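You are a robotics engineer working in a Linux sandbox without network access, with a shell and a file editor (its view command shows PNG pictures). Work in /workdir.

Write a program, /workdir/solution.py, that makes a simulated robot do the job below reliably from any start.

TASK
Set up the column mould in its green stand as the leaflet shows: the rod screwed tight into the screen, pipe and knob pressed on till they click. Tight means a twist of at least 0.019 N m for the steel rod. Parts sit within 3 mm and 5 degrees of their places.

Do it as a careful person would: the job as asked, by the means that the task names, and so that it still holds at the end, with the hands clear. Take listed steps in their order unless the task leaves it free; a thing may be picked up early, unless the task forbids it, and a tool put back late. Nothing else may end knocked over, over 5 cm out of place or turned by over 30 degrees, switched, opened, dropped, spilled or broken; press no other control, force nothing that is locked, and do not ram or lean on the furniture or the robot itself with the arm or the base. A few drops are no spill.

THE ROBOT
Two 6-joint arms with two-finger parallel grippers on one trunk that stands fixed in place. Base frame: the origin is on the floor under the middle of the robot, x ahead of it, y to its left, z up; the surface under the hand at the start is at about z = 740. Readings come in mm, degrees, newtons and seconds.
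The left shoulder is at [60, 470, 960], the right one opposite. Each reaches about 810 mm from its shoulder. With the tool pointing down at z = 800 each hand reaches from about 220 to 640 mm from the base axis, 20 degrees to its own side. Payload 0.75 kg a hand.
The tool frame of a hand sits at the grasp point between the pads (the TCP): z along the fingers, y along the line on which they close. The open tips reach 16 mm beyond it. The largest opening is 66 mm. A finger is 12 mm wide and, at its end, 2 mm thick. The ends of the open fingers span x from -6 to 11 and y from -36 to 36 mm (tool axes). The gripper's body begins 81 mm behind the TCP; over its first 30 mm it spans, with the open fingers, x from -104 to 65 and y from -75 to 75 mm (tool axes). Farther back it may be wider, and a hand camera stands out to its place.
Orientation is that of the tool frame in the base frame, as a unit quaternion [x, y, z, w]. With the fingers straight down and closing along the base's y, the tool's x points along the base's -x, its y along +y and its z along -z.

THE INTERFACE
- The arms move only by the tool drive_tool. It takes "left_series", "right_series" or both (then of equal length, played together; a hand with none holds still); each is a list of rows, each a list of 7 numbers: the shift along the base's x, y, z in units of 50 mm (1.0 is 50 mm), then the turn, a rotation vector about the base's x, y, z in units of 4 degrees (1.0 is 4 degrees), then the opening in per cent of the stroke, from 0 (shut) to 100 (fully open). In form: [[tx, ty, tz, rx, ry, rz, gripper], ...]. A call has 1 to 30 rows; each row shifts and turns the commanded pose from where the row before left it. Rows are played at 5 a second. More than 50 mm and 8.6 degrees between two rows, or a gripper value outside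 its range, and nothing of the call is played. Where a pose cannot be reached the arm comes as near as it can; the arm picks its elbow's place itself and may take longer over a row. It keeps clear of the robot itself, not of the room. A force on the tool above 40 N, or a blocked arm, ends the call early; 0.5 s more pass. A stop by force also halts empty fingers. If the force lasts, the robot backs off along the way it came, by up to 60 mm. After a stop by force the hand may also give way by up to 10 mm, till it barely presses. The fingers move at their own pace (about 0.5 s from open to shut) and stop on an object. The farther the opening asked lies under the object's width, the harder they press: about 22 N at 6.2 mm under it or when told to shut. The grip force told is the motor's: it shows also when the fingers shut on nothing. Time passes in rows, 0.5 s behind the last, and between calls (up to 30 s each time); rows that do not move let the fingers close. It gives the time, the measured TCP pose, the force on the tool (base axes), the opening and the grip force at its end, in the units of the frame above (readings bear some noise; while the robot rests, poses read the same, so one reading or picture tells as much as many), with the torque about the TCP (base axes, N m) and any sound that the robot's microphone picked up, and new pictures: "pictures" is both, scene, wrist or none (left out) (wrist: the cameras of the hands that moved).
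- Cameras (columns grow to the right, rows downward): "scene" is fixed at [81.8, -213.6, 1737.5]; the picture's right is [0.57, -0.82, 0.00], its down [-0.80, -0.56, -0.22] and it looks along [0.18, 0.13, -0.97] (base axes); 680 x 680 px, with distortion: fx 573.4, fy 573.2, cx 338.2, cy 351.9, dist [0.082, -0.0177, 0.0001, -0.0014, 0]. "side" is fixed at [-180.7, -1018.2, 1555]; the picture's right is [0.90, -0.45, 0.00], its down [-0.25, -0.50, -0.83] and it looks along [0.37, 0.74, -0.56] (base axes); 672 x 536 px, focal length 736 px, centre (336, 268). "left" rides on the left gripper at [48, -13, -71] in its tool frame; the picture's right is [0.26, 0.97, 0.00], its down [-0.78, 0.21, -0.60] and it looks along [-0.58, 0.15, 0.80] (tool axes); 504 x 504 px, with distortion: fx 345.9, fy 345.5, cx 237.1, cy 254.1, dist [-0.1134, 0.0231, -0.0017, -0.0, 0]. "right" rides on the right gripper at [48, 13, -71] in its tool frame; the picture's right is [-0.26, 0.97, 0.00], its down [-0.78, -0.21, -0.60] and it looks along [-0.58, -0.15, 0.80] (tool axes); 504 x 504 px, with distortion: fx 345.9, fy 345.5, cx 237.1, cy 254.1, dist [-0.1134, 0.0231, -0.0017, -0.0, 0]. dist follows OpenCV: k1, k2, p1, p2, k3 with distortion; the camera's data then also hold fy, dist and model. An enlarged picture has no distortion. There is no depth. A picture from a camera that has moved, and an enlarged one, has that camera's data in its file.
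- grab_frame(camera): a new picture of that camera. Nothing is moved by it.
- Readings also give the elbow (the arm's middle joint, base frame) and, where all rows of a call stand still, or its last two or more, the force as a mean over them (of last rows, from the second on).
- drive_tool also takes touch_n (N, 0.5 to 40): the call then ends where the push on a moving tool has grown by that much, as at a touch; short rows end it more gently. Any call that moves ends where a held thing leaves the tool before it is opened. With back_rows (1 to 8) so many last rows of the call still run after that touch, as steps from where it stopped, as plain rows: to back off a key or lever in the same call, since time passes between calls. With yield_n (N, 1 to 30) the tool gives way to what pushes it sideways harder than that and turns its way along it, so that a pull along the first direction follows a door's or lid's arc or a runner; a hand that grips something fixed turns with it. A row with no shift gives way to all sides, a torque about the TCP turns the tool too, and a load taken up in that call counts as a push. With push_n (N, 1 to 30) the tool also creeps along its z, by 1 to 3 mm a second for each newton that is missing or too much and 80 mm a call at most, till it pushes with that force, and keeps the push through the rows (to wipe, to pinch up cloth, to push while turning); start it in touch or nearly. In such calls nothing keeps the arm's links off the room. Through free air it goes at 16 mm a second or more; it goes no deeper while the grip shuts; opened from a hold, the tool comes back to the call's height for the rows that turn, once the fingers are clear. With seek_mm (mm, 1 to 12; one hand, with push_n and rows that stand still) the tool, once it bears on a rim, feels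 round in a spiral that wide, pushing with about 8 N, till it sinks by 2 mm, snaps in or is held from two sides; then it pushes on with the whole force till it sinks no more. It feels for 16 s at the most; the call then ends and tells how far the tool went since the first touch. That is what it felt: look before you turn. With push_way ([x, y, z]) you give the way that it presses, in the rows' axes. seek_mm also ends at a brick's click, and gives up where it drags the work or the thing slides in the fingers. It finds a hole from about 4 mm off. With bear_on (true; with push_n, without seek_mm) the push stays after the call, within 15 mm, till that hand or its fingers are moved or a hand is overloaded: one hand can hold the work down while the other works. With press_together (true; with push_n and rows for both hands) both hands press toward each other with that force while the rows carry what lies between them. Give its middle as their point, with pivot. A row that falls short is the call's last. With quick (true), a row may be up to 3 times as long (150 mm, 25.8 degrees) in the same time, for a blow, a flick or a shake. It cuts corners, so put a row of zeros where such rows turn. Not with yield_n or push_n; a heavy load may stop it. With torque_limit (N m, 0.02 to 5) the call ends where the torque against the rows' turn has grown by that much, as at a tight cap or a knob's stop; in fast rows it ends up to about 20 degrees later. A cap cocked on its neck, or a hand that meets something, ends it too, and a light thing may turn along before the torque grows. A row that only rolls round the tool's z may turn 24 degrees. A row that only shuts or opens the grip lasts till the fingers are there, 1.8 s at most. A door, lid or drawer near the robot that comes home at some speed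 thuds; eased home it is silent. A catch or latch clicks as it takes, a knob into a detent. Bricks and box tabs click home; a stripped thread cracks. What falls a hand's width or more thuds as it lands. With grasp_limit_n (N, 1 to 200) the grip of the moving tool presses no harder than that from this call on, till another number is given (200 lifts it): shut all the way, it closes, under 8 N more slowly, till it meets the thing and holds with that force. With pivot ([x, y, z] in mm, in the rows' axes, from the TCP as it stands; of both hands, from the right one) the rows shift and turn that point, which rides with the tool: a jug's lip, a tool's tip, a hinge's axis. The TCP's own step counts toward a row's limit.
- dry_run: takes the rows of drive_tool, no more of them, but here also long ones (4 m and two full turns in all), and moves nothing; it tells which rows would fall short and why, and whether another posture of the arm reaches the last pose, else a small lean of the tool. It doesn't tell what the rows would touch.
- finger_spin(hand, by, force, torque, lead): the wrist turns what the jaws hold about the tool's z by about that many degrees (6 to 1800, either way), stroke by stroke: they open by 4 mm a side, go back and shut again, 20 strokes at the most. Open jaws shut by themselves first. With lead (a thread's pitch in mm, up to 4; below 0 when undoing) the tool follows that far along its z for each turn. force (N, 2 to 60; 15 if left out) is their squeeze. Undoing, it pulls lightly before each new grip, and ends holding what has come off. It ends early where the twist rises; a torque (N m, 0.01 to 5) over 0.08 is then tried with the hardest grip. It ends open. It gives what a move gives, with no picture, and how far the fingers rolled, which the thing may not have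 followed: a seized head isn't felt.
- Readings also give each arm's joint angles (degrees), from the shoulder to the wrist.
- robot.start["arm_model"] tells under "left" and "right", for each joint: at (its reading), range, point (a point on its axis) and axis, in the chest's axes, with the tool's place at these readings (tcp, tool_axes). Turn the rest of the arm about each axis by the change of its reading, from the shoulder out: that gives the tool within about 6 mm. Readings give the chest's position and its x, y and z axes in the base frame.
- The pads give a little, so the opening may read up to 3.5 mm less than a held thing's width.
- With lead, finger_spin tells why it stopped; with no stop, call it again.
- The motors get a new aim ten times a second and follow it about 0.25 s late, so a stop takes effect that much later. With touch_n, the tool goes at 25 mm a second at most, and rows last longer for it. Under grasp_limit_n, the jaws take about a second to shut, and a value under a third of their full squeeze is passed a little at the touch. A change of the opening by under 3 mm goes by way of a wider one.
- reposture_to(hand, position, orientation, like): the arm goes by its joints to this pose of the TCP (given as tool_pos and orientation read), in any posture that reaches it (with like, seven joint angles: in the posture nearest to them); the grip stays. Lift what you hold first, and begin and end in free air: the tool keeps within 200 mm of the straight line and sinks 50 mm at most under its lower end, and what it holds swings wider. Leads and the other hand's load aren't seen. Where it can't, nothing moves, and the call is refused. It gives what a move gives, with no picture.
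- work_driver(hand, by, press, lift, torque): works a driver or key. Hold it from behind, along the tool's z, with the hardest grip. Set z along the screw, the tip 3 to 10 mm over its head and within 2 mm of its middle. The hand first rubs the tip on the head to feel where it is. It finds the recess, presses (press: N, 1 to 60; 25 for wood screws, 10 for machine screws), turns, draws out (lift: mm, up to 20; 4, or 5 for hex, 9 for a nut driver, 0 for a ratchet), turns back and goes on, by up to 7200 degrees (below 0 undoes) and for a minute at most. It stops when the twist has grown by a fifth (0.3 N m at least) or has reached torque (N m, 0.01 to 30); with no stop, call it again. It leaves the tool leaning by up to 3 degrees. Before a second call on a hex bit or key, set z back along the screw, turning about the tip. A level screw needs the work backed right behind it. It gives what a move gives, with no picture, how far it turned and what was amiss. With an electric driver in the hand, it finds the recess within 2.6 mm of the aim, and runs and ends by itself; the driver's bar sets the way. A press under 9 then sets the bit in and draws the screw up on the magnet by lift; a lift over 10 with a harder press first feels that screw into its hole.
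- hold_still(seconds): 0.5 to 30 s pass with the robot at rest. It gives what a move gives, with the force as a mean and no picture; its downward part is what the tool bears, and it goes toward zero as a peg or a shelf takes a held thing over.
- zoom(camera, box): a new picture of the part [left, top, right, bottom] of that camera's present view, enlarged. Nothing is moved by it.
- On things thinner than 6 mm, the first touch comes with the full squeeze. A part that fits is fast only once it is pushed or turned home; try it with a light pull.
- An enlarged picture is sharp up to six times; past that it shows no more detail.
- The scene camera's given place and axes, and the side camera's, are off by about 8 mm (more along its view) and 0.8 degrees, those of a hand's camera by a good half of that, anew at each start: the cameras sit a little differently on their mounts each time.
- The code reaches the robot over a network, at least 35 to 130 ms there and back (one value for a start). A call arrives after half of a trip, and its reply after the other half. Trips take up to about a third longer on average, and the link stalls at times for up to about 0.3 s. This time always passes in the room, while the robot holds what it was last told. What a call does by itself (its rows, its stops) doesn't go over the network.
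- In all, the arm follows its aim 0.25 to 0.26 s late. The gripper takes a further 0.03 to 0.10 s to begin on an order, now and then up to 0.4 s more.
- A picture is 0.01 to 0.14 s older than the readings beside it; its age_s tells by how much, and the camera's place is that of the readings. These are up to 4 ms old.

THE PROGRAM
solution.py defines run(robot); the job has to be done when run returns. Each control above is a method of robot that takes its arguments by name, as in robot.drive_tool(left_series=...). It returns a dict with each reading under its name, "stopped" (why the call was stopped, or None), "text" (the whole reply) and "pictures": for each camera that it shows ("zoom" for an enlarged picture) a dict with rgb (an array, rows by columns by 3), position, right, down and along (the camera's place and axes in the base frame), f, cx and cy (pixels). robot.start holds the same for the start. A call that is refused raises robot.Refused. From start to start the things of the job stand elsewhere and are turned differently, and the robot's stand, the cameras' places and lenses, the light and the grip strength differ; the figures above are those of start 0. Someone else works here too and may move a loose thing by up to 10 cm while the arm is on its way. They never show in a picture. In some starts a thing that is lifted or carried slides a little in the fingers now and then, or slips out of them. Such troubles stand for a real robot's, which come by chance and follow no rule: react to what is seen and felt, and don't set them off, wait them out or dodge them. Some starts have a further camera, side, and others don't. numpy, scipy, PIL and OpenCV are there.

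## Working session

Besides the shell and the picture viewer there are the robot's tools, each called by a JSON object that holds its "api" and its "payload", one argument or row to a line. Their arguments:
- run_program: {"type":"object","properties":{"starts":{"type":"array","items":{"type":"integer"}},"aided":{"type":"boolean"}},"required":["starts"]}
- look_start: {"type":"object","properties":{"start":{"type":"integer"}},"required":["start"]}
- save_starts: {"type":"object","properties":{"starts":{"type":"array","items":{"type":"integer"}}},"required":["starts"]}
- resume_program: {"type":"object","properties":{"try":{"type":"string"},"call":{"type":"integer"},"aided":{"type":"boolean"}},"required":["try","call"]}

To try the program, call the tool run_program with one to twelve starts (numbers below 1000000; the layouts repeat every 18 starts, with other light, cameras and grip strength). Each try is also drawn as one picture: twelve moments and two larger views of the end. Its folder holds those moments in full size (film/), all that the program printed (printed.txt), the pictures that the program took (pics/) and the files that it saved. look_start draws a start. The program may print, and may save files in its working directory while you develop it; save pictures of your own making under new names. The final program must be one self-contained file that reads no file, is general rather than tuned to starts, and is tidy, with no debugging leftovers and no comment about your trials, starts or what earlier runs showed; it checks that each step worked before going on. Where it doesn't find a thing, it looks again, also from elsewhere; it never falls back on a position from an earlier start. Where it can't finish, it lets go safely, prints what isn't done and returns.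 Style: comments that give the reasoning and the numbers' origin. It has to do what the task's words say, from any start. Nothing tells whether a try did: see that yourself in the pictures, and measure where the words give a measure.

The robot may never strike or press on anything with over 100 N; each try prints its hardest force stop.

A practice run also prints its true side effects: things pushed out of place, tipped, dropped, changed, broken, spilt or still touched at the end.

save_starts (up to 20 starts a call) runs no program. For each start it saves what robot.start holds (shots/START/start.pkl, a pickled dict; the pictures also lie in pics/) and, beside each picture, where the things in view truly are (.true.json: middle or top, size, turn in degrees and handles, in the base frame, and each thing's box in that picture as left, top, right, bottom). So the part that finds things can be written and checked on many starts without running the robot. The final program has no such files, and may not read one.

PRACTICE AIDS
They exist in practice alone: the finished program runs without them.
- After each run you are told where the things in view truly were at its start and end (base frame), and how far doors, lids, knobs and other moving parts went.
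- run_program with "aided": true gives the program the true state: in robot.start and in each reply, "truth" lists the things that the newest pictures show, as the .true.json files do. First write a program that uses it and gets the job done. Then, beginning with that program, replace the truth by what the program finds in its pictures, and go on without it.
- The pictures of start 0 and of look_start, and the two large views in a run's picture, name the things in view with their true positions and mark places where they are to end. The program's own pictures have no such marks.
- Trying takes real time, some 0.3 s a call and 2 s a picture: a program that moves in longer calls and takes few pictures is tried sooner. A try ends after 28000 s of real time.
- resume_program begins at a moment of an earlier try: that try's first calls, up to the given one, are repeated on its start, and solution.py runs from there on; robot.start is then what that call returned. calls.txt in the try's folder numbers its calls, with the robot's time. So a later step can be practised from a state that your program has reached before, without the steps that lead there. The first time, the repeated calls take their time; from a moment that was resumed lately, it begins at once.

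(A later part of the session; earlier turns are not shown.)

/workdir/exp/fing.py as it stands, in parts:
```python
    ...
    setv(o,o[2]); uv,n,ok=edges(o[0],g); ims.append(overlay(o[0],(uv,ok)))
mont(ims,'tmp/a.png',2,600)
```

```bash
cd /workdir && ls && ls src tools exp runs && cat src/a_head.py && cat src/b_vision.py
```

```text
exp
pics
runs
shots
solution.py
src
start0
tmp
tools
exp:
base0.py
fing.py
geo.py
kin0.py
t1.py
t2.py
vis0.py

runs:
002_start0
003_start6
004_start0
005_start1
005_start15
005_start16
006_start16
009_start0
010_start0
011_start0

src:
a_head.py
b_vision.py
c_arm.py

tools:
dev.py
mont.py
"""Sets up the column mould in its stand, in the order of the leaflet."""
from dataclasses import dataclass, replace

import cv2
import numpy as np
from scipy.spatial.transform import Rotation

TABLE = 740.0
UP = np.array([0.0, 0.0, 1.0])

# Every part is a solid of revolution. These are the half sections as (radius, height over the
# foot) in mm, counter-clockwise, measured on enlarged pictures of the kit.
SECTIONS = {
    "stand": [[(0, 0), (69.3, 0), (70, 0.7), (70, 6.8), (69.4, 8), (68, 9.1), (40, 15), (36, 23.6),
               (35.2, 24), (31.5, 24), (30, 22.5), (30, 14), (0, 14)]],
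    "cup": [[(0, 0), (28.3, 0), (29.3, 1), (29.3, 26), (27.5, 26), (26.3, 24.8), (26.3, 4), (0, 4)]],
    "screen": [[(0, 0), (22, 0), (22, 4), (7.9, 4), (7.9, 22), (3.4, 22), (3.4, 8), (0, 8)]],
    "rod": [[(0, 0), (3, 0), (3, 8), (4, 8), (4, 174.2), (3.2, 175), (0, 175)]],
    "pipe": [[(23, 0), (25, 0), (26, 1), (26, 109), (25, 110), (23, 110)]],
    "guide": [[(26.5, 0), (29.3, 0), (29.3, 20.6), (28.9, 21), (21, 21), (20, 20), (20, 9), (26.5, 9)],
              [(4.75, 9), (8.5, 9), (8.5, 12), (4.75, 12)]],
    "collar": [[(16.5, 0), (19.3, 0), (19.3, 10), (29.3, 26), (29.3, 40), (26.6, 40), (26.6, 27), (16.5, 11)]],
    "knob": [[(0, 0), (11, 0), (11, 8), (14, 9), (14, 18.2), (13.5, 20.1), (12.1, 21.5), (10.2, 22), (0, 22)]],
    "holder": [[(0, 12), (18, 12), (16, 47), (15, 48), (4.6, 48), (4.6, 16), (0, 16)]],
}
SECTIONS = {name: [np.array(s, float) for s in loops] for name, loops in SECTIONS.items()}
RADIUS = {name: loops[0][:, 0].max() for name, loops in SECTIONS.items()}
HEIGHT = {name: loops[0][:, 1].max() for name, loops in SECTIONS.items()}


class Trouble(Exception):
    """A step did not work."""


# ---------------------------------------------------------------- geometry

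def unit(v):
    v = np.asarray(v, float)
    return v / np.maximum(np.linalg.norm(v, axis=-1, keepdims=True), 1e-12)


def norm(v):
    return np.linalg.norm(v, axis=-1)


def turn(degrees):
    """Rotation matrix of a rotation vector."""
    return Rotation.from_rotvec(degrees, degrees=True).as_matrix()


def turn_of(matrix):
    return Rotation.from_matrix(matrix).as_rotvec(degrees=True)


def angle(a, b):
    return np.degrees(np.arctan2(norm(np.cross(a, b)), np.dot(a, b)))


def swing(a, b):
    """The least rotation that takes direction a to direction b."""
    return turn(unit(np.cross(a, b)) * angle(a, b))


def basis(axis):
    """Rows: two directions across the axis, then the axis."""
    u = unit(np.cross([0, 1, 0] if abs(axis[1]) < 0.9 else [1, 0, 0], axis))
    return np.array([u, np.cross(axis, u), axis])


def heading(v):
    return np.degrees(np.arctan2(v[1], v[0]))


def level(degrees):
    return np.array([np.cos(np.radians(degrees)), np.sin(np.radians(degrees)), 0.0])


def downward(yaw, lean=0.0):
    """Tool axes with the fingers down, leaning so that they point toward the heading yaw."""
    return turn(UP * yaw) @ turn([0, -lean, 0]) @ np.diag([-1.0, 1.0, -1.0])


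@dataclass(frozen=True, eq=False)
class Body:
    """A part with the middle of its foot and the direction of its axis."""
    name: str
    foot: np.ndarray
    axis: np.ndarray

    def at(self, height):
        return self.foot + height * self.axis

    def moved(self, shift, rotation=np.eye(3)):
        return Body(self.name, rotation @ self.foot + shift, rotation @ self.axis)

    def offset(self, point):
        """A point's vector from the axis, and its height over the foot."""
        height = (point - self.foot) @ self.axis
        return point - self.at(height), height


# ---------------------------------------------------------------- pictures

class View:
    """A picture with its camera's model."""

    def __init__(self, picture):
        self.rgb = np.ascontiguousarray(picture["rgb"], np.uint8)
        self.pos = np.array(picture["position"], float)
        self.axes = Rotation.from_matrix([picture[k] for k in ("right", "down", "along")]).as_matrix()
        self.f = np.array([picture["f"], picture.get("fy", picture["f"])], float)
        self.centre = np.array([picture["cx"], picture["cy"]]) - 0.5
        self.dist = np.array(picture.get("dist", np.zeros(5)), float)
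        self.size = np.array(self.rgb.shape[1::-1])
        self.smooth = cv2.GaussianBlur(self.rgb.astype(np.float32), (0, 0), 0.7)
        self.blind = np.zeros(self.rgb.shape[:2], np.uint8)

    def project(self, points):
        local = (np.asarray(points, float) - self.pos) @ self.axes.T
        depth = np.maximum(local[..., 2], 1.0)
        x, y = local[..., 0] / depth, local[..., 1] / depth
        k1, k2, p1, p2, k3 = self.dist
        r2 = np.minimum(x * x + y * y, 2.0)  # the lens model only holds within the picture
        k = 1 + r2 * (k1 + r2 * (k2 + r2 * k3))
        bent = [x * k + 2 * p1 * x * y + p2 * (r2 + 2 * x * x), y * k + p1 * (r2 + 2 * y * y) + 2 * p2 * x * y]
        return np.stack(bent, -1) * self.f + self.centre

    def ray(self, pixels):
        flat = (np.asarray(pixels, float) - self.centre) / self.f
        straight = cv2.undistortPoints(flat.reshape(-1, 1, 2), np.eye(3), self.dist).reshape(flat.shape)
        return unit(np.concatenate([straight, np.ones(flat.shape[:-1] + (1,))], -1) @ self.axes)

    def on_level(self, pixels, z):
        ray = self.ray(pixels)
        return self.pos + ray * (z - self.pos[2]) / np.minimum(ray[..., 2:], -0.01)

    def scale(self, point):
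        """Pixels to the millimetre at a point."""
        return self.f[0] / max((point - self.pos) @ self.axes[2], 20.0)

    def sample(self, image, pixels):
        at = np.rint(np.clip(pixels, 0, self.size - 1)).astype(int)
        return image[at[..., 1], at[..., 0]]

    def shows(self, pixels):
        inside = ((pixels > 3) & (pixels < self.size - 4)).all(-1)
        return inside & (self.sample(self.blind, pixels) == 0)

    def normals(self, points, tangents):
        """Where edge points lie in the picture, and the edges' normals there."""
        pixels = self.project(points)
        return pixels, unit(self.project(points + 0.1 * tangents) - pixels)[:, ::-1] * [1, -1]

    def nearest_edges(self, pixels, normals, reach):
        """Along each normal: how far off the best colour step lies (px), and its strength."""
        steps = np.arange(-reach - 1, reach + 1.01, 0.5)
        line = 0
        for aside in (-1.5, 0, 1.5):
            start = pixels + aside * normals[:, ::-1] * [1, -1]
            at = (start[:, None] + steps[:, None] * normals[:, None]).astype(np.float32)
            line = line + cv2.remap(self.smooth, at[..., 0], at[..., 1], cv2.INTER_CUBIC,
                                    borderMode=cv2.BORDER_REPLICATE) / 3
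        slope = norm(line[:, 2:] - line[:, :-2])
        steps, middle = steps[2:-2], slope[:, 1:-1]
        peak = (middle >= slope[:, 2:]) & (middle > slope[:, :-2])
        best = (peak * np.sqrt(middle) * np.exp(-(steps / reach) ** 2)).argmax(1)
        rows = np.arange(len(pixels))
        a, b, c = (slope[rows, best + i] for i in range(3))
        vertex = np.clip(0.25 * (a - c) / np.minimum(a - 2 * b + c, -1e-6), -0.25, 0.25)
        return steps[best] + vertex, b * peak[rows, best]

    def likely_shifts(self, points, tangents, slack, depth_slack, count=3):
        """The shifts, within the slack (mm), that best lay a set of edge points on edges."""
        middle = points.mean(0)
        scale, sight = self.scale(middle), unit(middle - self.pos)
        pixels, normals = self.normals(points, tangents)
        step = max(1.5, slack * scale / 16)
        soft = cv2.GaussianBlur(np.sqrt(self.smooth), (0, 0), 0.8 * step)  # the root lifts dark edges
        du, dv = (cv2.Sobel(soft, -1, *order) * step for order in ((1, 0), (0, 1)))
        side = np.arange(-np.ceil(slack * scale / step), slack * scale / step + 1) * step / scale
        across = np.stack(np.meshgrid(side, side), -1).reshape(-1, 2) @ self.axes[:2]
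        growth = norm(self.project(points + sight) - pixels).mean()
        layers = int(min(6, np.ceil(depth_slack * growth / step)))
        shifts = np.vstack([across + d * sight for d in np.linspace(-depth_slack, depth_slack, 2 * layers + 1)])
        at = self.project(points + shifts[:, None])
        du, dv = self.sample(du, at), self.sample(dv, at)
        normals = normals.astype(np.float32)
        over = norm(du * normals[:, :1] + dv * normals[:, 1:])
        along = norm(du * normals[:, 1:] - dv * normals[:, :1])
        score = ((over - along) / (over + along + 4) * self.shows(at)).sum(1)
        found = []
        for _ in range(count):
            best = score.argmax()
            found.append(shifts[best])
            score[norm(at[:, ::8] - at[best, ::8]).mean(1) < 2.5 * step] = -np.inf
        return found


def section_edges(section, eye):
    """Edge points of a solid of revolution seen from eye, in its own axes.

    Gives points, tangents and whether each is an outline (one face turned to the eye and one away)
    rather than a crease, which only shows by its shading.
    """
    along = np.roll(section, -1, 0) - section
    way = unit(along)
    around = (np.arange(96) + 0.5) * 2 * np.pi / 96
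    far, bearing = np.hypot(*eye[:2]), np.arctan2(eye[1], eye[0])
    facing = (way[:, 1:] * (far * np.cos(around - bearing) - section[:, :1])
              - way[:, :1] * (eye[2] - section[:, 1:])) > 0
    rows = []
    for i, (r, h) in enumerate(section):
        bend = np.degrees(np.arctan2(way[i - 1, 0] * way[i, 1] - way[i - 1, 1] * way[i, 0], way[i - 1] @ way[i]))
        outline = (facing[i] != facing[i - 1]) & (bend > 0)
        keep = (outline | (facing[i] & facing[i - 1] & (abs(bend) > 35))) & (r > 0)
        keep &= np.arange(96) % (1 if r > 10 else 3) == 0
        c, s = np.cos(around[keep]), np.sin(around[keep])
        rows.append(np.c_[r * c, r * s, h + 0 * c, -s, c, 0 * c, outline[keep]])
        if way[i, 1] > 0.1 and norm(along[i]) > 3:
            graze = (r + way[i, 0] / way[i, 1] * (eye[2] - h)) / max(far, 1e-6)
            count = int(norm(along[i]) / 2)
            rs, hs = (section[i] + (np.arange(count)[:, None] + 0.5) / count * along[i]).T
            for sign in (1, -1) if abs(graze) < 1 else ():
                c, s = np.cos(bearing + sign * np.arccos(graze)), np.sin(bearing + sign * np.arccos(graze))
                rest = np.tile([way[i, 0] * c, way[i, 0] * s, way[i, 1], 1], (count, 1))
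                rows.append(np.c_[rs * c, rs * s, hs, rest])
    rows = np.vstack(rows)
    return rows[:, :3], rows[:, 3:6], rows[:, 6] > 0


def hides(body, eye, points):
    """Which of the points the body hides from the eye."""
    axes = basis(body.axis)
    p = (points - body.foot) @ axes.T
    length, d = norm(eye - points), unit(eye - points) @ axes.T
    hit = np.zeros(len(p), bool)
    for section in SECTIONS[body.name]:
        for (r0, h0), (r1, h1) in zip(section, np.roll(section, -1, 0)):
            if h0 == h1:
                t = (h0 - p[:, 2]) / (d[:, 2] + 1e-12)
                r = norm(p[:, :2] + t[:, None] * d[:, :2])
                hit |= (t > 0.6) & (t < length) & ((r - r0) * (r - r1) < 0)
            elif max(r0, r1) > 0:
                k = (r1 - r0) / (h1 - h0)
                r = r0 + k * (p[:, 2] - h0)
                a = (d[:, :2] ** 2).sum(1) - (k * d[:, 2]) ** 2 + 1e-12
                b = (p[:, :2] * d[:, :2]).sum(1) - k * d[:, 2] * r
                square = b * b - a * ((p[:, :2] ** 2).sum(1) - r * r)
                for sign in (1, -1):
                    t = (sign * np.sqrt(np.maximum(square, 0)) - b) / a
                    h = p[:, 2] + t * d[:, 2]
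                    hit |= (square > 1e-3) & (t > 0.6) & (t < length) & ((h - h0) * (h - h1) < 0)
    return hit


def visible_edges(view, body, others):
    axes = basis(body.axis)
    eye = axes @ (view.pos - body.foot)
    points, tangents, outline = map(np.concatenate, zip(*(section_edges(s, eye) for s in SECTIONS[body.name])))
    keep = np.ones(len(points), bool)
    if body.name == "screen":  # its boss is a hexagon: good for hiding things, but not round
        keep = np.abs(norm(points[:, :2]) - 7.9) > 0.1
    points, tangents = points @ axes + body.foot, tangents @ axes
    keep &= view.shows(view.project(points))
    for solid in (body, *others):
        keep[keep] = ~hides(solid, view.pos, points[keep])
    return points[keep], tangents[keep], outline[keep]


def edge_step(view, points, tangents, weights, motions, reach, prior, pull):
    """One robust least-squares step of some motions that lays edge points on the picture's edges.

    prior @ step = pull is what is known beforehand. Also gives which points lay on an edge already.
    """
    pixels, normals = view.normals(points, tangents)
    off, strength = view.nearest_edges(pixels, normals, reach)
    effect = np.stack([((view.project(points + 1e-3 * m) - pixels) * normals).sum(1) * 1e3 for m in motions], 1)
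    step = np.zeros(len(motions))
    for spread in reach / np.array([1.5, 3, 5, 5]):
        w = weights * np.minimum(strength / 8, 1) / (1 + ((off - effect @ step) / spread) ** 2)
        step = np.linalg.lstsq(np.vstack([effect * w[:, None], prior]), np.r_[off * w, pull], rcond=None)[0]
    return step, (np.abs(off) < 1) & (strength > 2.5)


def fit(view, guess, others=(), slack=4.0, height=None, tilt=3.0):
    """Fits a part's edges to a picture. Gives the body and the share of its outline that matched.

    slack and height (mm) and tilt (degrees) say how far off the guess may be; others may hide it.
    """
    height = slack if height is None else height
    points, tangents, outline = visible_edges(view, guess, others)
    if outline.sum() < 12:
        return guess, 0.0
    pivot = guess.offset(points[outline].mean(0))[1]
    some = np.flatnonzero(outline)[::max(1, outline.sum() // 70)]
    best, best_score, best_share = guess, 0, 0.0
    for shift in view.likely_shifts(points[some], tangents[some], slack, height):
        body, share, score = guess.moved(shift), 0.0, 0
        for reach in (7, 5, 4, 3, 2, 2, 2):
            p, t, is_outline = visible_edges(view, body, others)
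            if is_outline.sum() < 12:
                score = 0
                break
            axes, middle = basis(body.axis), body.at(pivot)
            motions = [*axes, *(np.radians(np.cross(a, p - middle)) for a in axes[:2])]
            trust = 1 / np.array([slack, slack, height, tilt, tilt])
            back = np.r_[axes @ (guess.at(pivot) - middle), axes[:2] @ np.degrees(np.cross(body.axis, guess.axis))]
            weights = np.where(is_outline, 1.0, 0.3 * (reach <= 3))
            step, matched = edge_step(view, p, t, weights, motions, reach, np.diag(trust), trust * back)
            axis = turn(step[3:] @ axes[:2]) @ body.axis
            body = Body(body.name, middle + step[:3] @ axes - pivot * axis, axis)
            share = matched[is_outline].mean()
            score = share + 0.3 * matched.mean()
        if score > best_score:
            best, best_score, best_share = body, score, share
        if best_share > 0.9:
            break
    return best, best_share
```

```bash
cd /workdir && cat src/c_arm.py && cat tools/dev.py && cat exp/t1.py && cat tools/mont.py
```

```text
# ---------------------------------------------------------------- the arms

# A hand camera's nominal place and axes in the right tool's frame (the left is its mirror image).
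CAMERA_PLACE = np.array([48.05, 12.83, -70.83])
CAMERA_AXES = np.array([[-0.2562, 0.9666, 0.0004], [-0.7758, -0.2054, -0.5966], [-0.5766, -0.1531, 0.8026]])
# The three straight edges that outline a finger in that camera: (x, distance outward from the pad, z).
FINGER_EDGES = np.array([[(8.40, 3.42, 14), (17.51, 21.83, -30)],
                         [(-0.5, 0, 16.42), (6.5, 0, 16.66)],
                         [(-2.74, 0.22, 14), (-21.96, 5.52, -40)]])
# A box round a finger, likewise: corners at the tip, then at the root.
FINGER_HULL = np.array([[(8, 0, 16.6), (8, 2.5, 16.6), (-2, 2.5, 16.6), (-2, 0, 16.6)],
                        [(23.7, 7.5, -60), (23.7, 34.4, -60), (-29, 34.4, -60), (-29, 7.5, -60)]])
STROKE = 66.0
JOINTS = [0, 1, 3, 4, 5, 6]  # the third of the seven readings is a dummy
SHOULDER = 1
GAIN = [0.8]
# How far (degrees) a joint's aim must lead it before its friction gives way.
PLAY = np.array([0.1, 1.0, 0.2, 0.1, 0.12, 0.12])


class Arm:
    """One arm with its camera.

    Poses are in the frame in which this arm's readings are right. The room is a few millimetres
    and degrees off in that frame, so whatever the hand works on is measured with its own camera.
    """

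    def __init__(self, robot, side):
        self.robot, self.side = robot, side
        start = robot.start
        model, chest = start["arm_model"][side], np.array(start["chest position"])
        self.zero = np.array(model["at"])[JOINTS]
        self.limits = np.array(model["range"])[JOINTS]
        self.pivots = np.array(model["point"])[JOINTS] + chest
        self.hinges = unit(np.array(model["axis"])[JOINTS])
        self.zero_pos = np.array(model["tcp"]) + chest
        self.zero_rot = Rotation.from_matrix(np.transpose(model["tool_axes"])).as_matrix()
        self.shoulder = self.pivots[SHOULDER]
        self.heard = []
        self.read(start)
        self.aim = self.q.copy()   # the commanded pose, as joint angles
        self.sag = np.zeros(6)     # aim - angle in free air, friction aside
        self.lead = np.zeros(6)    # the share of aim - angle that friction holds
        self.grip = STROKE
        self.sign = 1 if side == "right" else -1
        mirror = np.diag([1, self.sign, 1])
        self.camera_place = mirror @ CAMERA_PLACE
        self.camera_axes = np.diag([self.sign, 1, 1]) @ Rotation.from_matrix(CAMERA_AXES).as_matrix() @ mirror

    def read(self, reply):
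        self.reply = reply
        self.pos = np.array(reply[self.side + "_tool_pos"], float)
        self.rot = Rotation.from_quat(reply[self.side + "_orientation"]).as_matrix()
        self.width = reply[self.side + "_width"]
        self.q = self.solve(self.pos, self.rot, np.array(reply[self.side + "_joint angles"])[JOINTS])

    def forward(self, q):
        """Tool position, axes and Jacobian (mm and degrees for each degree) at joint angles q."""
        rot, shift, hinges, pivots = np.eye(3), np.zeros(3), [], []
        for hinge, pivot, step in zip(self.hinges, self.pivots, turn(self.hinges * (q - self.zero)[:, None])):
            hinges.append(rot @ hinge)
            pivots.append(rot @ pivot + shift)
            shift = shift + rot @ (pivot - step @ pivot)
            rot = rot @ step
        pos = rot @ self.zero_pos + shift
        return pos, rot @ self.zero_rot, np.c_[np.radians(np.cross(hinges, pos - np.array(pivots))), hinges].T

    def solve(self, pos, rot, q):
        for _ in range(30):
            p, r, jacobian = self.forward(q)
            error = np.r_[pos - p, turn_of(rot @ r.T)]
            if np.abs(error).max() < 0.005:
                break
            step = np.linalg.solve(jacobian.T @ jacobian + 1e-3 * np.eye(6), jacobian.T @ error)
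            q = q + step * min(1, 15 / np.abs(step).max())
        return q

    def drive(self, aims, **options):
        """Plays a list of joint aims as rows; a leap is split so as to keep within a row's limits."""
        rows = []
        pos, rot, _ = self.forward(self.aim)
        for aim in aims:
            p, r, _ = self.forward(aim)
            shift, spin = p - pos, turn_of(r @ rot.T)
            count = int(max(norm(shift) / 48, norm(spin) / 8.4)) + 1
            row = [*(shift / 50 / count), *(spin / 4 / count), np.clip(100 * self.grip / STROKE, 0, 100)]
            rows += [[float(v) for v in row]] * count
            pos, rot = p, r
        self.aim = aims[-1]
        for i in range(0, len(rows), 30):
            self.read(self.robot.drive_tool(**{self.side + "_series": rows[i:i + 30]}, **options))
            if self.reply["stopped"]:
                self.lead = np.zeros(6)
                self.aim = self.q + self.sag
                return False
        return True

    def move(self, pos, rot=None, pace=25.0, free=True):
        """Goes straight to a pose at pace mm a row, each joint's aim leading it by its play."""
        rot = self.rot if rot is None else rot
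        shift, spin = pos - self.pos, turn_of(rot @ self.rot.T)
        count = int(max(norm(shift) / pace, norm(spin) / 7)) + 1
        q, aims = self.q, []
        for share in np.arange(1, count + 1) / count:
            last, q = q, self.solve(self.pos + share * shift, turn(share * spin) @ self.rot, q)
            self.lead = np.clip(self.lead + 12 * PLAY * (q - last), -PLAY, PLAY)
            aims.append(q + self.sag + self.lead)
        done = self.drive(aims + aims[-1:])
        if done and free:
            self.sag = self.aim - self.q - self.lead
        return done

    def trim(self, pos, rot, point=np.zeros(3), within=0.5, tries=6):
        """Closes in on a pose by the readings, until a point (tool frame) is within so many mm.

        The shoulder sticks over some 20 mm of its aim. So it is left where it is unless it is far
        off, and elbow and wrist make up for it at the cost of a slight lean.
        """
        for _ in range(tries):
            miss = pos + rot @ point - self.pos - self.rot @ point
            spin = turn_of(rot @ self.rot.T)
            if norm(miss * [1, 1, 0.5]) < within and norm(spin) < max(0.8, within):
                break
            jacobian = self.forward(self.q)[2]
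            jacobian[:3] += np.radians(np.cross(jacobian[3:].T, self.rot @ point)).T
            weight = np.array([1, 1, 0.5, 0.5, 0.5, 0.5])
            step = np.linalg.solve(jacobian, np.r_[miss, spin])
            if abs(step[SHOULDER]) < 0.5:
                jacobian[:, SHOULDER] = 0
                step = np.linalg.lstsq(jacobian * weight[:, None], np.r_[miss, spin] * weight, rcond=None)[0]
                self.lead[SHOULDER] *= 0.3
            self.lead[SHOULDER] = np.clip(self.lead[SHOULDER] + 3 * step[SHOULDER], -1, 1)
            self.drive([self.q + GAIN[0] * step + self.sag + self.lead] * 2)
            self.sag = self.aim - self.q - self.lead

    def set_grip(self, width, **options):
        self.grip = width
        self.drive([self.aim] * 3, **options)

    def to_tool(self, body):
        return body.moved(-self.rot.T @ self.pos, self.rot.T)

    def from_tool(self, body):
        return body.moved(self.pos, self.rot)

    def mount(self, view):
        """Gives a hand picture its calibrated place, and blinds it where the fingers are."""
        view.pos, view.axes = self.pos + self.rot @ self.camera_place, self.camera_axes @ self.rot.T
        for side in (1, -1):
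            slices = (np.linspace(*FINGER_HULL, 8) + [0, self.width / 2, 0]) * [1, side, 1]
            pixels = np.clip(view.project(slices @ self.rot.T + self.pos), -2e4, 2e4).astype(np.int32)
            for i in range(7):
                cv2.fillConvexPoly(view.blind, cv2.convexHull(pixels[i:i + 2].reshape(-1, 2)), 1)
        view.blind = cv2.dilate(view.blind, np.ones((2 * int(view.f[0] / 85) + 1,) * 2, np.uint8))
        return view

    def look(self):
        self.lens = self.robot.grab_frame(camera=self.side)["pictures"][self.side]
        return self.mount(View(self.lens))

    def look_closely(self, point, radius):
        """An enlarged picture of what lies within a radius (mm) of a point."""
        wide = self.mount(View(self.lens))
        half = np.clip(radius * wide.scale(point), wide.size[0] / 12, wide.size[0] / 2)
        middle = np.clip(wide.project(point), half, wide.size - half)
        box = [int(v) for v in (*(middle - half), *(middle + half))]
        return self.mount(View(self.robot.zoom(camera=self.side, box=box)["pictures"]["zoom"]))

    def calibrate(self):
        """Finds how the camera sits on its mount from the outlines of the open fingers."""
        view = self.look()
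        view.pos, view.axes, view.blind[:] = self.camera_place, self.camera_axes, 0
        lines = [(edge + [0, self.width / 2, 0]) * [1, side, 1] for edge in FINGER_EDGES for side in (1, -1)]
        points = np.vstack([np.linspace(a, b, 20) for a, b in lines])
        tangents = np.repeat([unit(b - a) for a, b in lines], 20, 0)
        seen = view.shows(view.project(points))
        view.pos = view.pos - view.likely_shifts(points[seen], tangents[seen], 11, 16, count=1)[0]
        twist = np.zeros(3)
        for reach in (10, 7, 5, 3, 2, 2, 2):
            seen = view.shows(view.project(points))
            motions = [*np.eye(3), *(np.radians(np.cross(a, points - view.pos)) for a in np.eye(3))]
            step, matched = edge_step(view, points, tangents, seen, motions, reach,
                                      np.diag([0.02] * 3 + [0.7] * 3), np.r_[0, 0, 0, -0.7 * twist])
            twist += step[3:]
            view.pos, view.axes = view.pos - step[:3], view.axes @ turn(step[3:])
        if matched[seen].mean() < 0.75:
            return False
        self.camera_place, self.camera_axes = view.pos, view.axes
        return True


# ================= development hooks (not in the final program)
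import pickle, time, os
np.set_printoptions(precision=2, suppress=True, linewidth=200)
DEV = dict(n=0, calls=0, log=[], views=[], verbose=True)
def truth(r):
    out = {}
    for t in r.get('truth', []):
        out[t['name'].split()[-1]] = t
    return out
def tbody(T, n):
    return Body(n, np.array([*T[n]['centre'][:2], T[n]['foot_top_z'][0]], float), UP)
def tshow(r, *names):
    T = truth(r)
    print('   TRUE', '; '.join(f"{n} {T[n]['centre']} z{T[n]['foot_top_z']} tilt {T[n]['tilt']} yaw {T[n]['yaw']}" for n in names if n in T))
def draw(view, body, others, im):
    p, t, o = visible_edges(view, body, others)
    if len(p):
        px, nr = view.normals(p, t); off, st = view.nearest_edges(px, nr, 2)
        for a, g, k in zip(px, (np.abs(off) < 1) & (st > 2.5), o):
            cv2.circle(im, tuple(np.rint(a * 16).astype(int)), 12 if k else 6, (255, 255, 0) if g else (255, 0, 255), -1, cv2.LINE_AA, 4)
def canvas(view):
    return (255 * (view.rgb[..., ::-1] / 255) ** 0.7).astype(np.uint8).copy()
_fit = fit
def fit(view, guess, others=(), *a, **k):
    body, share = _fit(view, guess, others, *a, **k)
    if not hasattr(view, 'im'):
        view.im = canvas(view); DEV['n'] += 1; view.tag = f"v{DEV['calls']:04d}"; view.fits = []
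    draw(view, body, others, view.im); cv2.imwrite(view.tag + '.jpg', view.im)
    pack = lambda b: (b.name, b.foot, b.axis)
    view.fits.append((pack(guess), [pack(o) for o in others], a, k, pack(body), share))
    pickle.dump(dict(png=cv2.imencode('.png', view.rgb)[1], blind=cv2.imencode('.png', view.blind)[1], fits=view.fits,
                     **{n: getattr(view, n) for n in ('pos', 'axes', 'f', 'centre', 'dist')}), open(view.tag + '.pkl', 'wb'))
    if DEV['verbose']:
        print(f"   {view.tag} fit {body.name} {body.foot} tilt {np.degrees(body.axis[:2])} q {share:.2f} moved {body.foot - guess.foot}")
    return body, share
class Spy:
    def __init__(self, robot):
        self._r = robot; self.start = robot.start; self.Refused = robot.Refused; self.last = robot.start
    def __getattr__(self, name):
        f = getattr(self._r, name)
        def call(**k):
            DEV['calls'] += 1
            r = f(**k); self.last = r
            if name not in ('grab_frame', 'zoom'):
                ex = [l for l in r['text'].split('\n') if not l.startswith(('left_', 'right_', 'left joints', 'right joints', 'chest', 'time'))]
                if ex or r['stopped']: print(f"   [{DEV['calls']} {name} t={r.get('time')}] stopped={r['stopped']}", ex)
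            return r
        return call
def ashow(a, tag=''):
    r = a.reply
    print(f"   [{DEV['calls']} t={r['time']}] {tag} {a.side} p {a.pos} z-axis {np.degrees(a.rot[:2, 2])} F {np.array(r[a.side + '_ft_force'])} T {r[a.side + '_torque']} w {a.width} {r[a.side + '_grasp_force']} aim-q-sag {a.aim - a.q - a.sag}")
def run(robot):
    robot = Spy(robot); T = truth(robot.start)
    R, L = Arm(robot, 'right'), Arm(robot, 'left')
    R.calibrate(), L.calibrate()
    L.move(np.array([330, 500, 1060.]), downward(0))
    st = tbody(T, 'stand'); yaw = heading(st.foot - R.shoulder)
    R.move(st.at(260), downward(yaw)); R.move(st.at(140), downward(yaw))
    for var in range(3):
      rng = np.random.default_rng(0); GAIN[0] = (0.9, 0.6, 0.8)[var]; print('variant', var)
      for i in range(8):
        p = st.at(130) + rng.normal(0, 10 if i < 4 else 2, 3); rot = downward(yaw); pt = np.array([0, 0, 100.])
        R.move(p, rot); e = [R.pos + R.rot @ pt - p - rot @ pt]
        for k in range(8):
            if norm(e[-1] * [1, 1, .3]) < 0.5: break
            if var < 2: R.trim(p, rot, pt, 0.01, 1)
            else:
                cp, cr, _ = R.forward(R.aim); R.drive([R.solve(cp - 0.8 * e[-1], cr, R.aim)] * 2); R.sag = R.aim - R.q - R.lead
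            e.append(R.pos + R.rot @ pt - p - rot @ pt)
        print(norm(np.array(e)[:, :2]).round(1), np.array(e)[:, 2].round(1))
    b, q = fit(R.look(), tbody(truth(robot.last), 'stand'), slack=15)
    R.move(b.at(60), downward(yaw + 90)); st = tbody(truth(robot.last), 'stand'); R.move(st.at(100))
    b, q = fit(R.look(), st, slack=15); yaw = heading(st.foot - R.shoulder)
    rot = swing(UP, b.axis) @ downward(yaw + 90)
    p = b.at(60) + 33 * rot[:, 1]
    R.grip = 30; R.move(p, rot); R.trim(p, rot, within=1); b, q = fit(R.look(), b, slack=8)
    p = b.at(32) + 33 * rot[:, 1] - 3 * rot[:, 0]
    R.move(p, rot, 8); R.trim(p, rot, within=1); b, q = fit(R.look(), b); ashow(R)
    R.set_grip(0); ashow(R)
    for i in range(3):
        R.move(p + UP * 15 * (i + 1), rot, 5, free=False); ashow(R); tshow(robot.last, 'stand')
    R.look()
    R.move(p, rot, 5, free=False)
    for i in range(4):
        R.move(p + level(yaw + 30) * 20 * (i + 1), rot, 5, free=False); ashow(R); tshow(robot.last, 'stand')
    R.move(R.pos, rot, free=False); R.set_grip(30); R.move(R.pos + UP * 150); tshow(robot.last, 'stand')
    print('.' * 3000)
import sys, cv2, numpy as np
def mont(files, out, cols=3, size=500):
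    ims=[]
    for f in files:
        im=cv2.imread(f) if isinstance(f,str) else f
        s=size/max(im.shape[:2])
        im=cv2.resize(im,None,fx=s,fy=s,interpolation=cv2.INTER_AREA if s<1 else cv2.INTER_CUBIC)
        c=np.zeros((size,size,3),np.uint8); c[:im.shape[0],:im.shape[1]]=im[:size,:size]
        if isinstance(f,str):
            p=f.split('/'); lab=(p[-3] if len(p)>2 else '')+'/'+p[-1]
            cv2.putText(c,lab[:-4],(3,14),cv2.FONT_HERSHEY_SIMPLEX,0.45,(0,255,255),1)
        ims.append(c)
    while len(ims)%cols: ims.append(np.zeros((size,size,3),np.uint8))
    cv2.imwrite(out,np.vstack([np.hstack(ims[i:i+cols]) for i in range(0,len(ims),cols)]))
if __name__=='__main__':
    mont(sys.argv[4:],sys.argv[1],int(sys.argv[2]),int(sys.argv[3]))
```

View /workdir/start0/pics/000_scene.png

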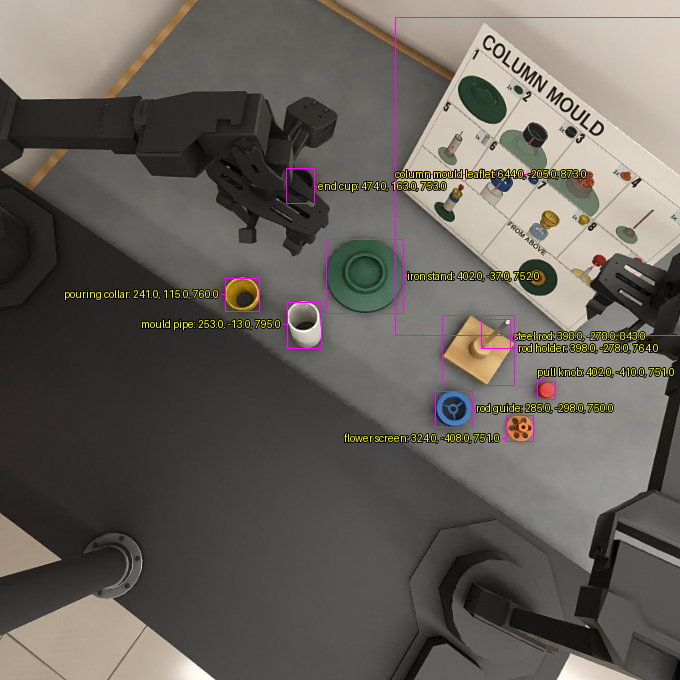

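```bash
cd /workdir && cat > tools/lay.py <<'EOF'
import json,glob,numpy as np,pickle
def layout(n):
    T={}
    for k in (n,n+18,n+36):
        for f in glob.glob(f'shots/{k}/pics/*.true.json'):
            d=json.load(open(f))
            for t in (d if isinstance(d,list) else d.get('things',d.get('truth'))):
                T.setdefault(t['name'].split()[-1],t)
    return T
if __name__=='__main__':
    S={'R':np.array([60,-470]),'L':np.array([60,470])}
    for n in range(18):
        T=layout(n)
        print(n,' '.join(f"{k[:4]}:{np.hypot(*(np.array(T[k]['centre'][:2])-S['L'])):.0f}/{np.hypot(*(np.array(T[k]['centre'][:2])-S['R'])):.0f}" for k in ['stand','cup','screen','rod','pipe','guide','collar','knob']))
    s=pickle.load(open('shots/0/start.pkl','rb'))
    print(s['arm_model']['right'])
EOF
python3 tools/lay.py; ls pics tmp | head -80
```

```text
0 stan:612/552 cup:515/756 scre:917/271 rod:821/389 pipe:520/496 guid:800/283 coll:398/612 knob:944/347
1 stan:632/626 cup:406/619 scre:512/729 rod:722/458 pipe:513/846 guid:663/385 coll:557/522 knob:798/302
2 stan:722/599 cup:733/774 scre:1034/506 rod:842/491 pipe:656/715 guid:701/459 coll:488/776 knob:854/336
3 stan:589/594 cup:466/571 scre:721/505 rod:799/565 pipe:494/724 guid:848/369 coll:378/694 knob:585/436
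4 stan:640/698 cup:436/703 scre:741/338 rod:791/599 pipe:497/791 guid:688/540 coll:594/827 knob:510/581
5 stan:601/630 cup:600/472 scre:860/390 rod:750/478 pipe:467/611 guid:700/387 coll:402/811 knob:774/683
6 stan:749/676 cup:726/458 scre:797/362 rod:857/559 pipe:548/803 guid:892/371 coll:565/670 knob:1001/544
7 stan:559/636 cup:618/409 scre:727/318 rod:675/517 pipe:559/876 guid:846/383 coll:620/805 knob:806/549
8 stan:571/474 cup:569/641 scre:453/678 rod:765/429 pipe:686/524 guid:898/344 coll:359/773 knob:729/356
9 stan:738/602 cup:595/542 scre:798/364 rod:916/571 pipe:684/400 guid:992/486 coll:472/726 knob:878/431
10 stan:396/685 cup:602/426 scre:702/533 rod:865/421 pipe:700/372 guid:929/553 coll:633/736 knob:812/329
11 stan:503/579 cup:643/432 scre:833/235 rod:813/453 pipe:539/738 guid:667/526 coll:374/750 knob:709/326
12 stan:684/606 cup:484/838 scre:523/692 rod:793/508 pipe:446/598 guid:855/372 coll:622/735 knob:683/419
13 stan:653/541 cup:477/606 scre:632/748 rod:856/507 pipe:512/664 guid:825/394 coll:358/693 knob:945/407
14 stan:681/605 cup:677/387 scre:872/269 rod:821/472 pipe:489/663 guid:775/379 coll:332/772 knob:732/293
15 stan:581/539 cup:461/623 scre:708/389 rod:729/470 pipe:247/842 guid:824/316 coll:463/775 knob:715/590
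16 stan:577/538 cup:413/621 scre:480/678 rod:729/462 pipe:546/712 guid:877/359 coll:371/769 knob:662/605
17 stan:463/610 cup:541/725 scre:845/403 rod:847/534 pipe:388/819 guid:667/474 coll:692/611 knob:595/424
{'at': [11.24, 7.53, 0.0, 91.29, -0.12, 81.81, 11.06], 'range': [[-175.0, 175.0], [-104.0, 70.0], [0.0, 0.0], [2.0, 178.0], [-175.0, 175.0], [-105.0, 126.0], [-175.0, 175.0]], 'point': [[60.0, -470.0, -48.1], [60.0, -470.0, 0.0], [60.0, -470.0, 0.0], [156.5, -450.8, 289.6], [350.3, -412.3, 258.9], [447.2, -393.0, 243.6], [446.2, -393.5, 138.9]], 'axis': [[0.0, 0.0, 1.0], [-0.195, 0.9808, 0.0], [0.0, 0.0, 0.0], [-0.195, 0.9808, 0.0], [0.9692, 0.1927, -0.1533], [-0.1953, 0.9807, -0.0021], [-0.0103, -0.0042, -0.9999]], 'slides': [False, False, False, False, False, False, False], 'tcp': [445.3, -393.9, 43.9], 'tool_axes': [[-1.0, -0.0028, 0.0095], [-0.0028, 1.0, -0.0042], [-0.0095, -0.0042, -0.9999]]}
pics:

tmp:
a.png
b.png
```

```bash
cd /workdir && cat > exp/l.py <<'EOF'
import sys; sys.path.insert(0,'tools')
from lay import *
import cv2
ims=[]
for n in range(18):
    T=layout(n); l=T['leaflet']
    im=np.full((360,620,3),255,np.uint8)
    P=lambda p:(int((620-p[1])/2),int((860-p[0])/2))
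    a=np.radians(l['yaw']); u=np.array([np.cos(a),np.sin(a)]); v=np.array([-u[1],u[0]]); c=np.array(l['centre'][:2]); s=np.array(l['size'][:2])/2
    cv2.polylines(im,[np.array([P(c+i*s[0]*u+j*s[1]*v) for i,j in((1,1),(1,-1),(-1,-1),(-1,1))])],True,(0,0,0))
    d={}
    for k,(r,col) in dict(stand=(70,(0,128,0)),cup=(29,(0,0,0)),screen=(22,(0,128,255)),holder=(55,(120,170,200)),pipe=(26,(180,180,180)),guide=(29,(255,0,0)),collar=(29,(0,220,220)),knob=(14,(0,0,255))).items():
        p=np.array(T[k]['centre'][:2]); cv2.circle(im,P(p),r//2,col,-1)
        d[k]=np.hypot(*np.maximum(np.abs([(p-c)@u,(p-c)@v])-s,0))
    for sh in((60,470),(60,-470)):
        for r in (480,580): cv2.circle(im,P(sh),r//2,(200,100,200),1)
    for x in (200,300): cv2.line(im,P((x,620)),P((x,-620)),(220,220,220))
    cv2.putText(im,str(n),(5,25),0,0.9,(0,0,0),2); cv2.rectangle(im,(0,0),(619,359),(0,0,0)); ims.append(im)
    k=min(d,key=d.get); print(n,l['centre'],l['size'],l['yaw'],k,round(d[k]), list(T) if n==0 else '')
cv2.imwrite('tmp/a.png',cv2.resize(np.vstack([np.hstack(ims[i:i+3]) for i in range(0,18,3)]),None,fx=.7,fy=.7,interpolation=cv2.INTER_AREA))
EOF
python3 exp/l.py
```

```text
0 [644.0, -205.0, 873.0] [420.0, 193.0, 265.0] -100.0 knob 112 ['stand', 'cup', 'screen', 'guide', 'collar', 'rod', 'pipe', 'knob', 'holder', 'leaflet']
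1 [692.0, -76.0, 873.0] [420.0, 193.0, 265.0] -87.0 stand 113 Traceback (most recent call last):
  File "/workdir/exp/l.py", line 6, in <module>
    T=layout(n); l=T['leaflet']
                   ~^^^^^^^^^^^
KeyError: 'leaflet'
```

View /workdir/tmp/a.png

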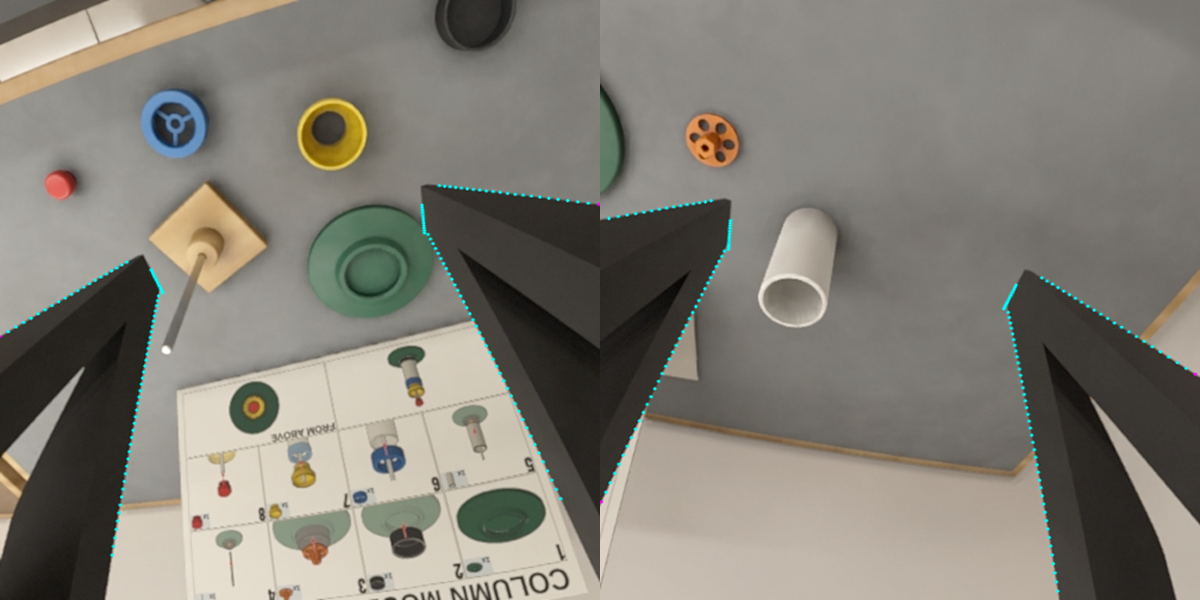

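```bash
cd /workdir && sed -i "s/l=T\['leaflet'\]/l=T.get('leaflet',dict(centre=[2000,0,0],size=[1,1,1],yaw=0))/" exp/l.py && python3 exp/l.py
```

```text
0 [644.0, -205.0, 873.0] [420.0, 193.0, 265.0] -100.0 knob 112 ['stand', 'cup', 'screen', 'guide', 'collar', 'rod', 'pipe', 'knob', 'holder', 'leaflet']
1 [692.0, -76.0, 873.0] [420.0, 193.0, 265.0] -87.0 stand 113 
2 [2000, 0, 0] [1, 1, 1] 0 cup 1352 
3 [744.0, 50.0, 873.0] [420.0, 193.0, 265.0] -92.0 holder 102 
4 [2000, 0, 0] [1, 1, 1] 0 collar 1434 
5 [2000, 0, 0] [1, 1, 1] 0 knob 1387 
6 [778.0, -38.0, 873.0] [420.0, 193.0, 265.0] -91.0 stand 87 
7 [762.0, 24.0, 873.0] [420.0, 193.0, 265.0] -91.0 collar 82 
8 [614.0, -38.0, 873.0] [420.0, 193.0, 265.0] -88.0 cup 74 
9 [2000, 0, 0] [1, 1, 1] 0 holder 1430 
10 [730.0, 21.0, 873.0] [420.0, 193.0, 265.0] -86.0 collar 74 
11 [704.0, -91.0, 873.0] [420.0, 193.0, 265.0] -72.0 pipe 86 
12 [730.0, -35.0, 873.0] [420.0, 193.0, 265.0] -84.0 collar 74 
13 [726.0, 14.0, 873.0] [420.0, 193.0, 265.0] -91.0 screen 70 
14 [757.0, -98.0, 873.0] [420.0, 193.0, 265.0] -94.0 stand 166 
15 [691.0, 96.0, 873.0] [420.0, 193.0, 265.0] -81.0 knob 112 
16 [699.0, -103.0, 873.0] [420.0, 193.0, 265.0] -94.0 knob 123 
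17 [730.0, -53.0, 873.0] [420.0, 193.0, 265.0] -91.0 holder 93 
```

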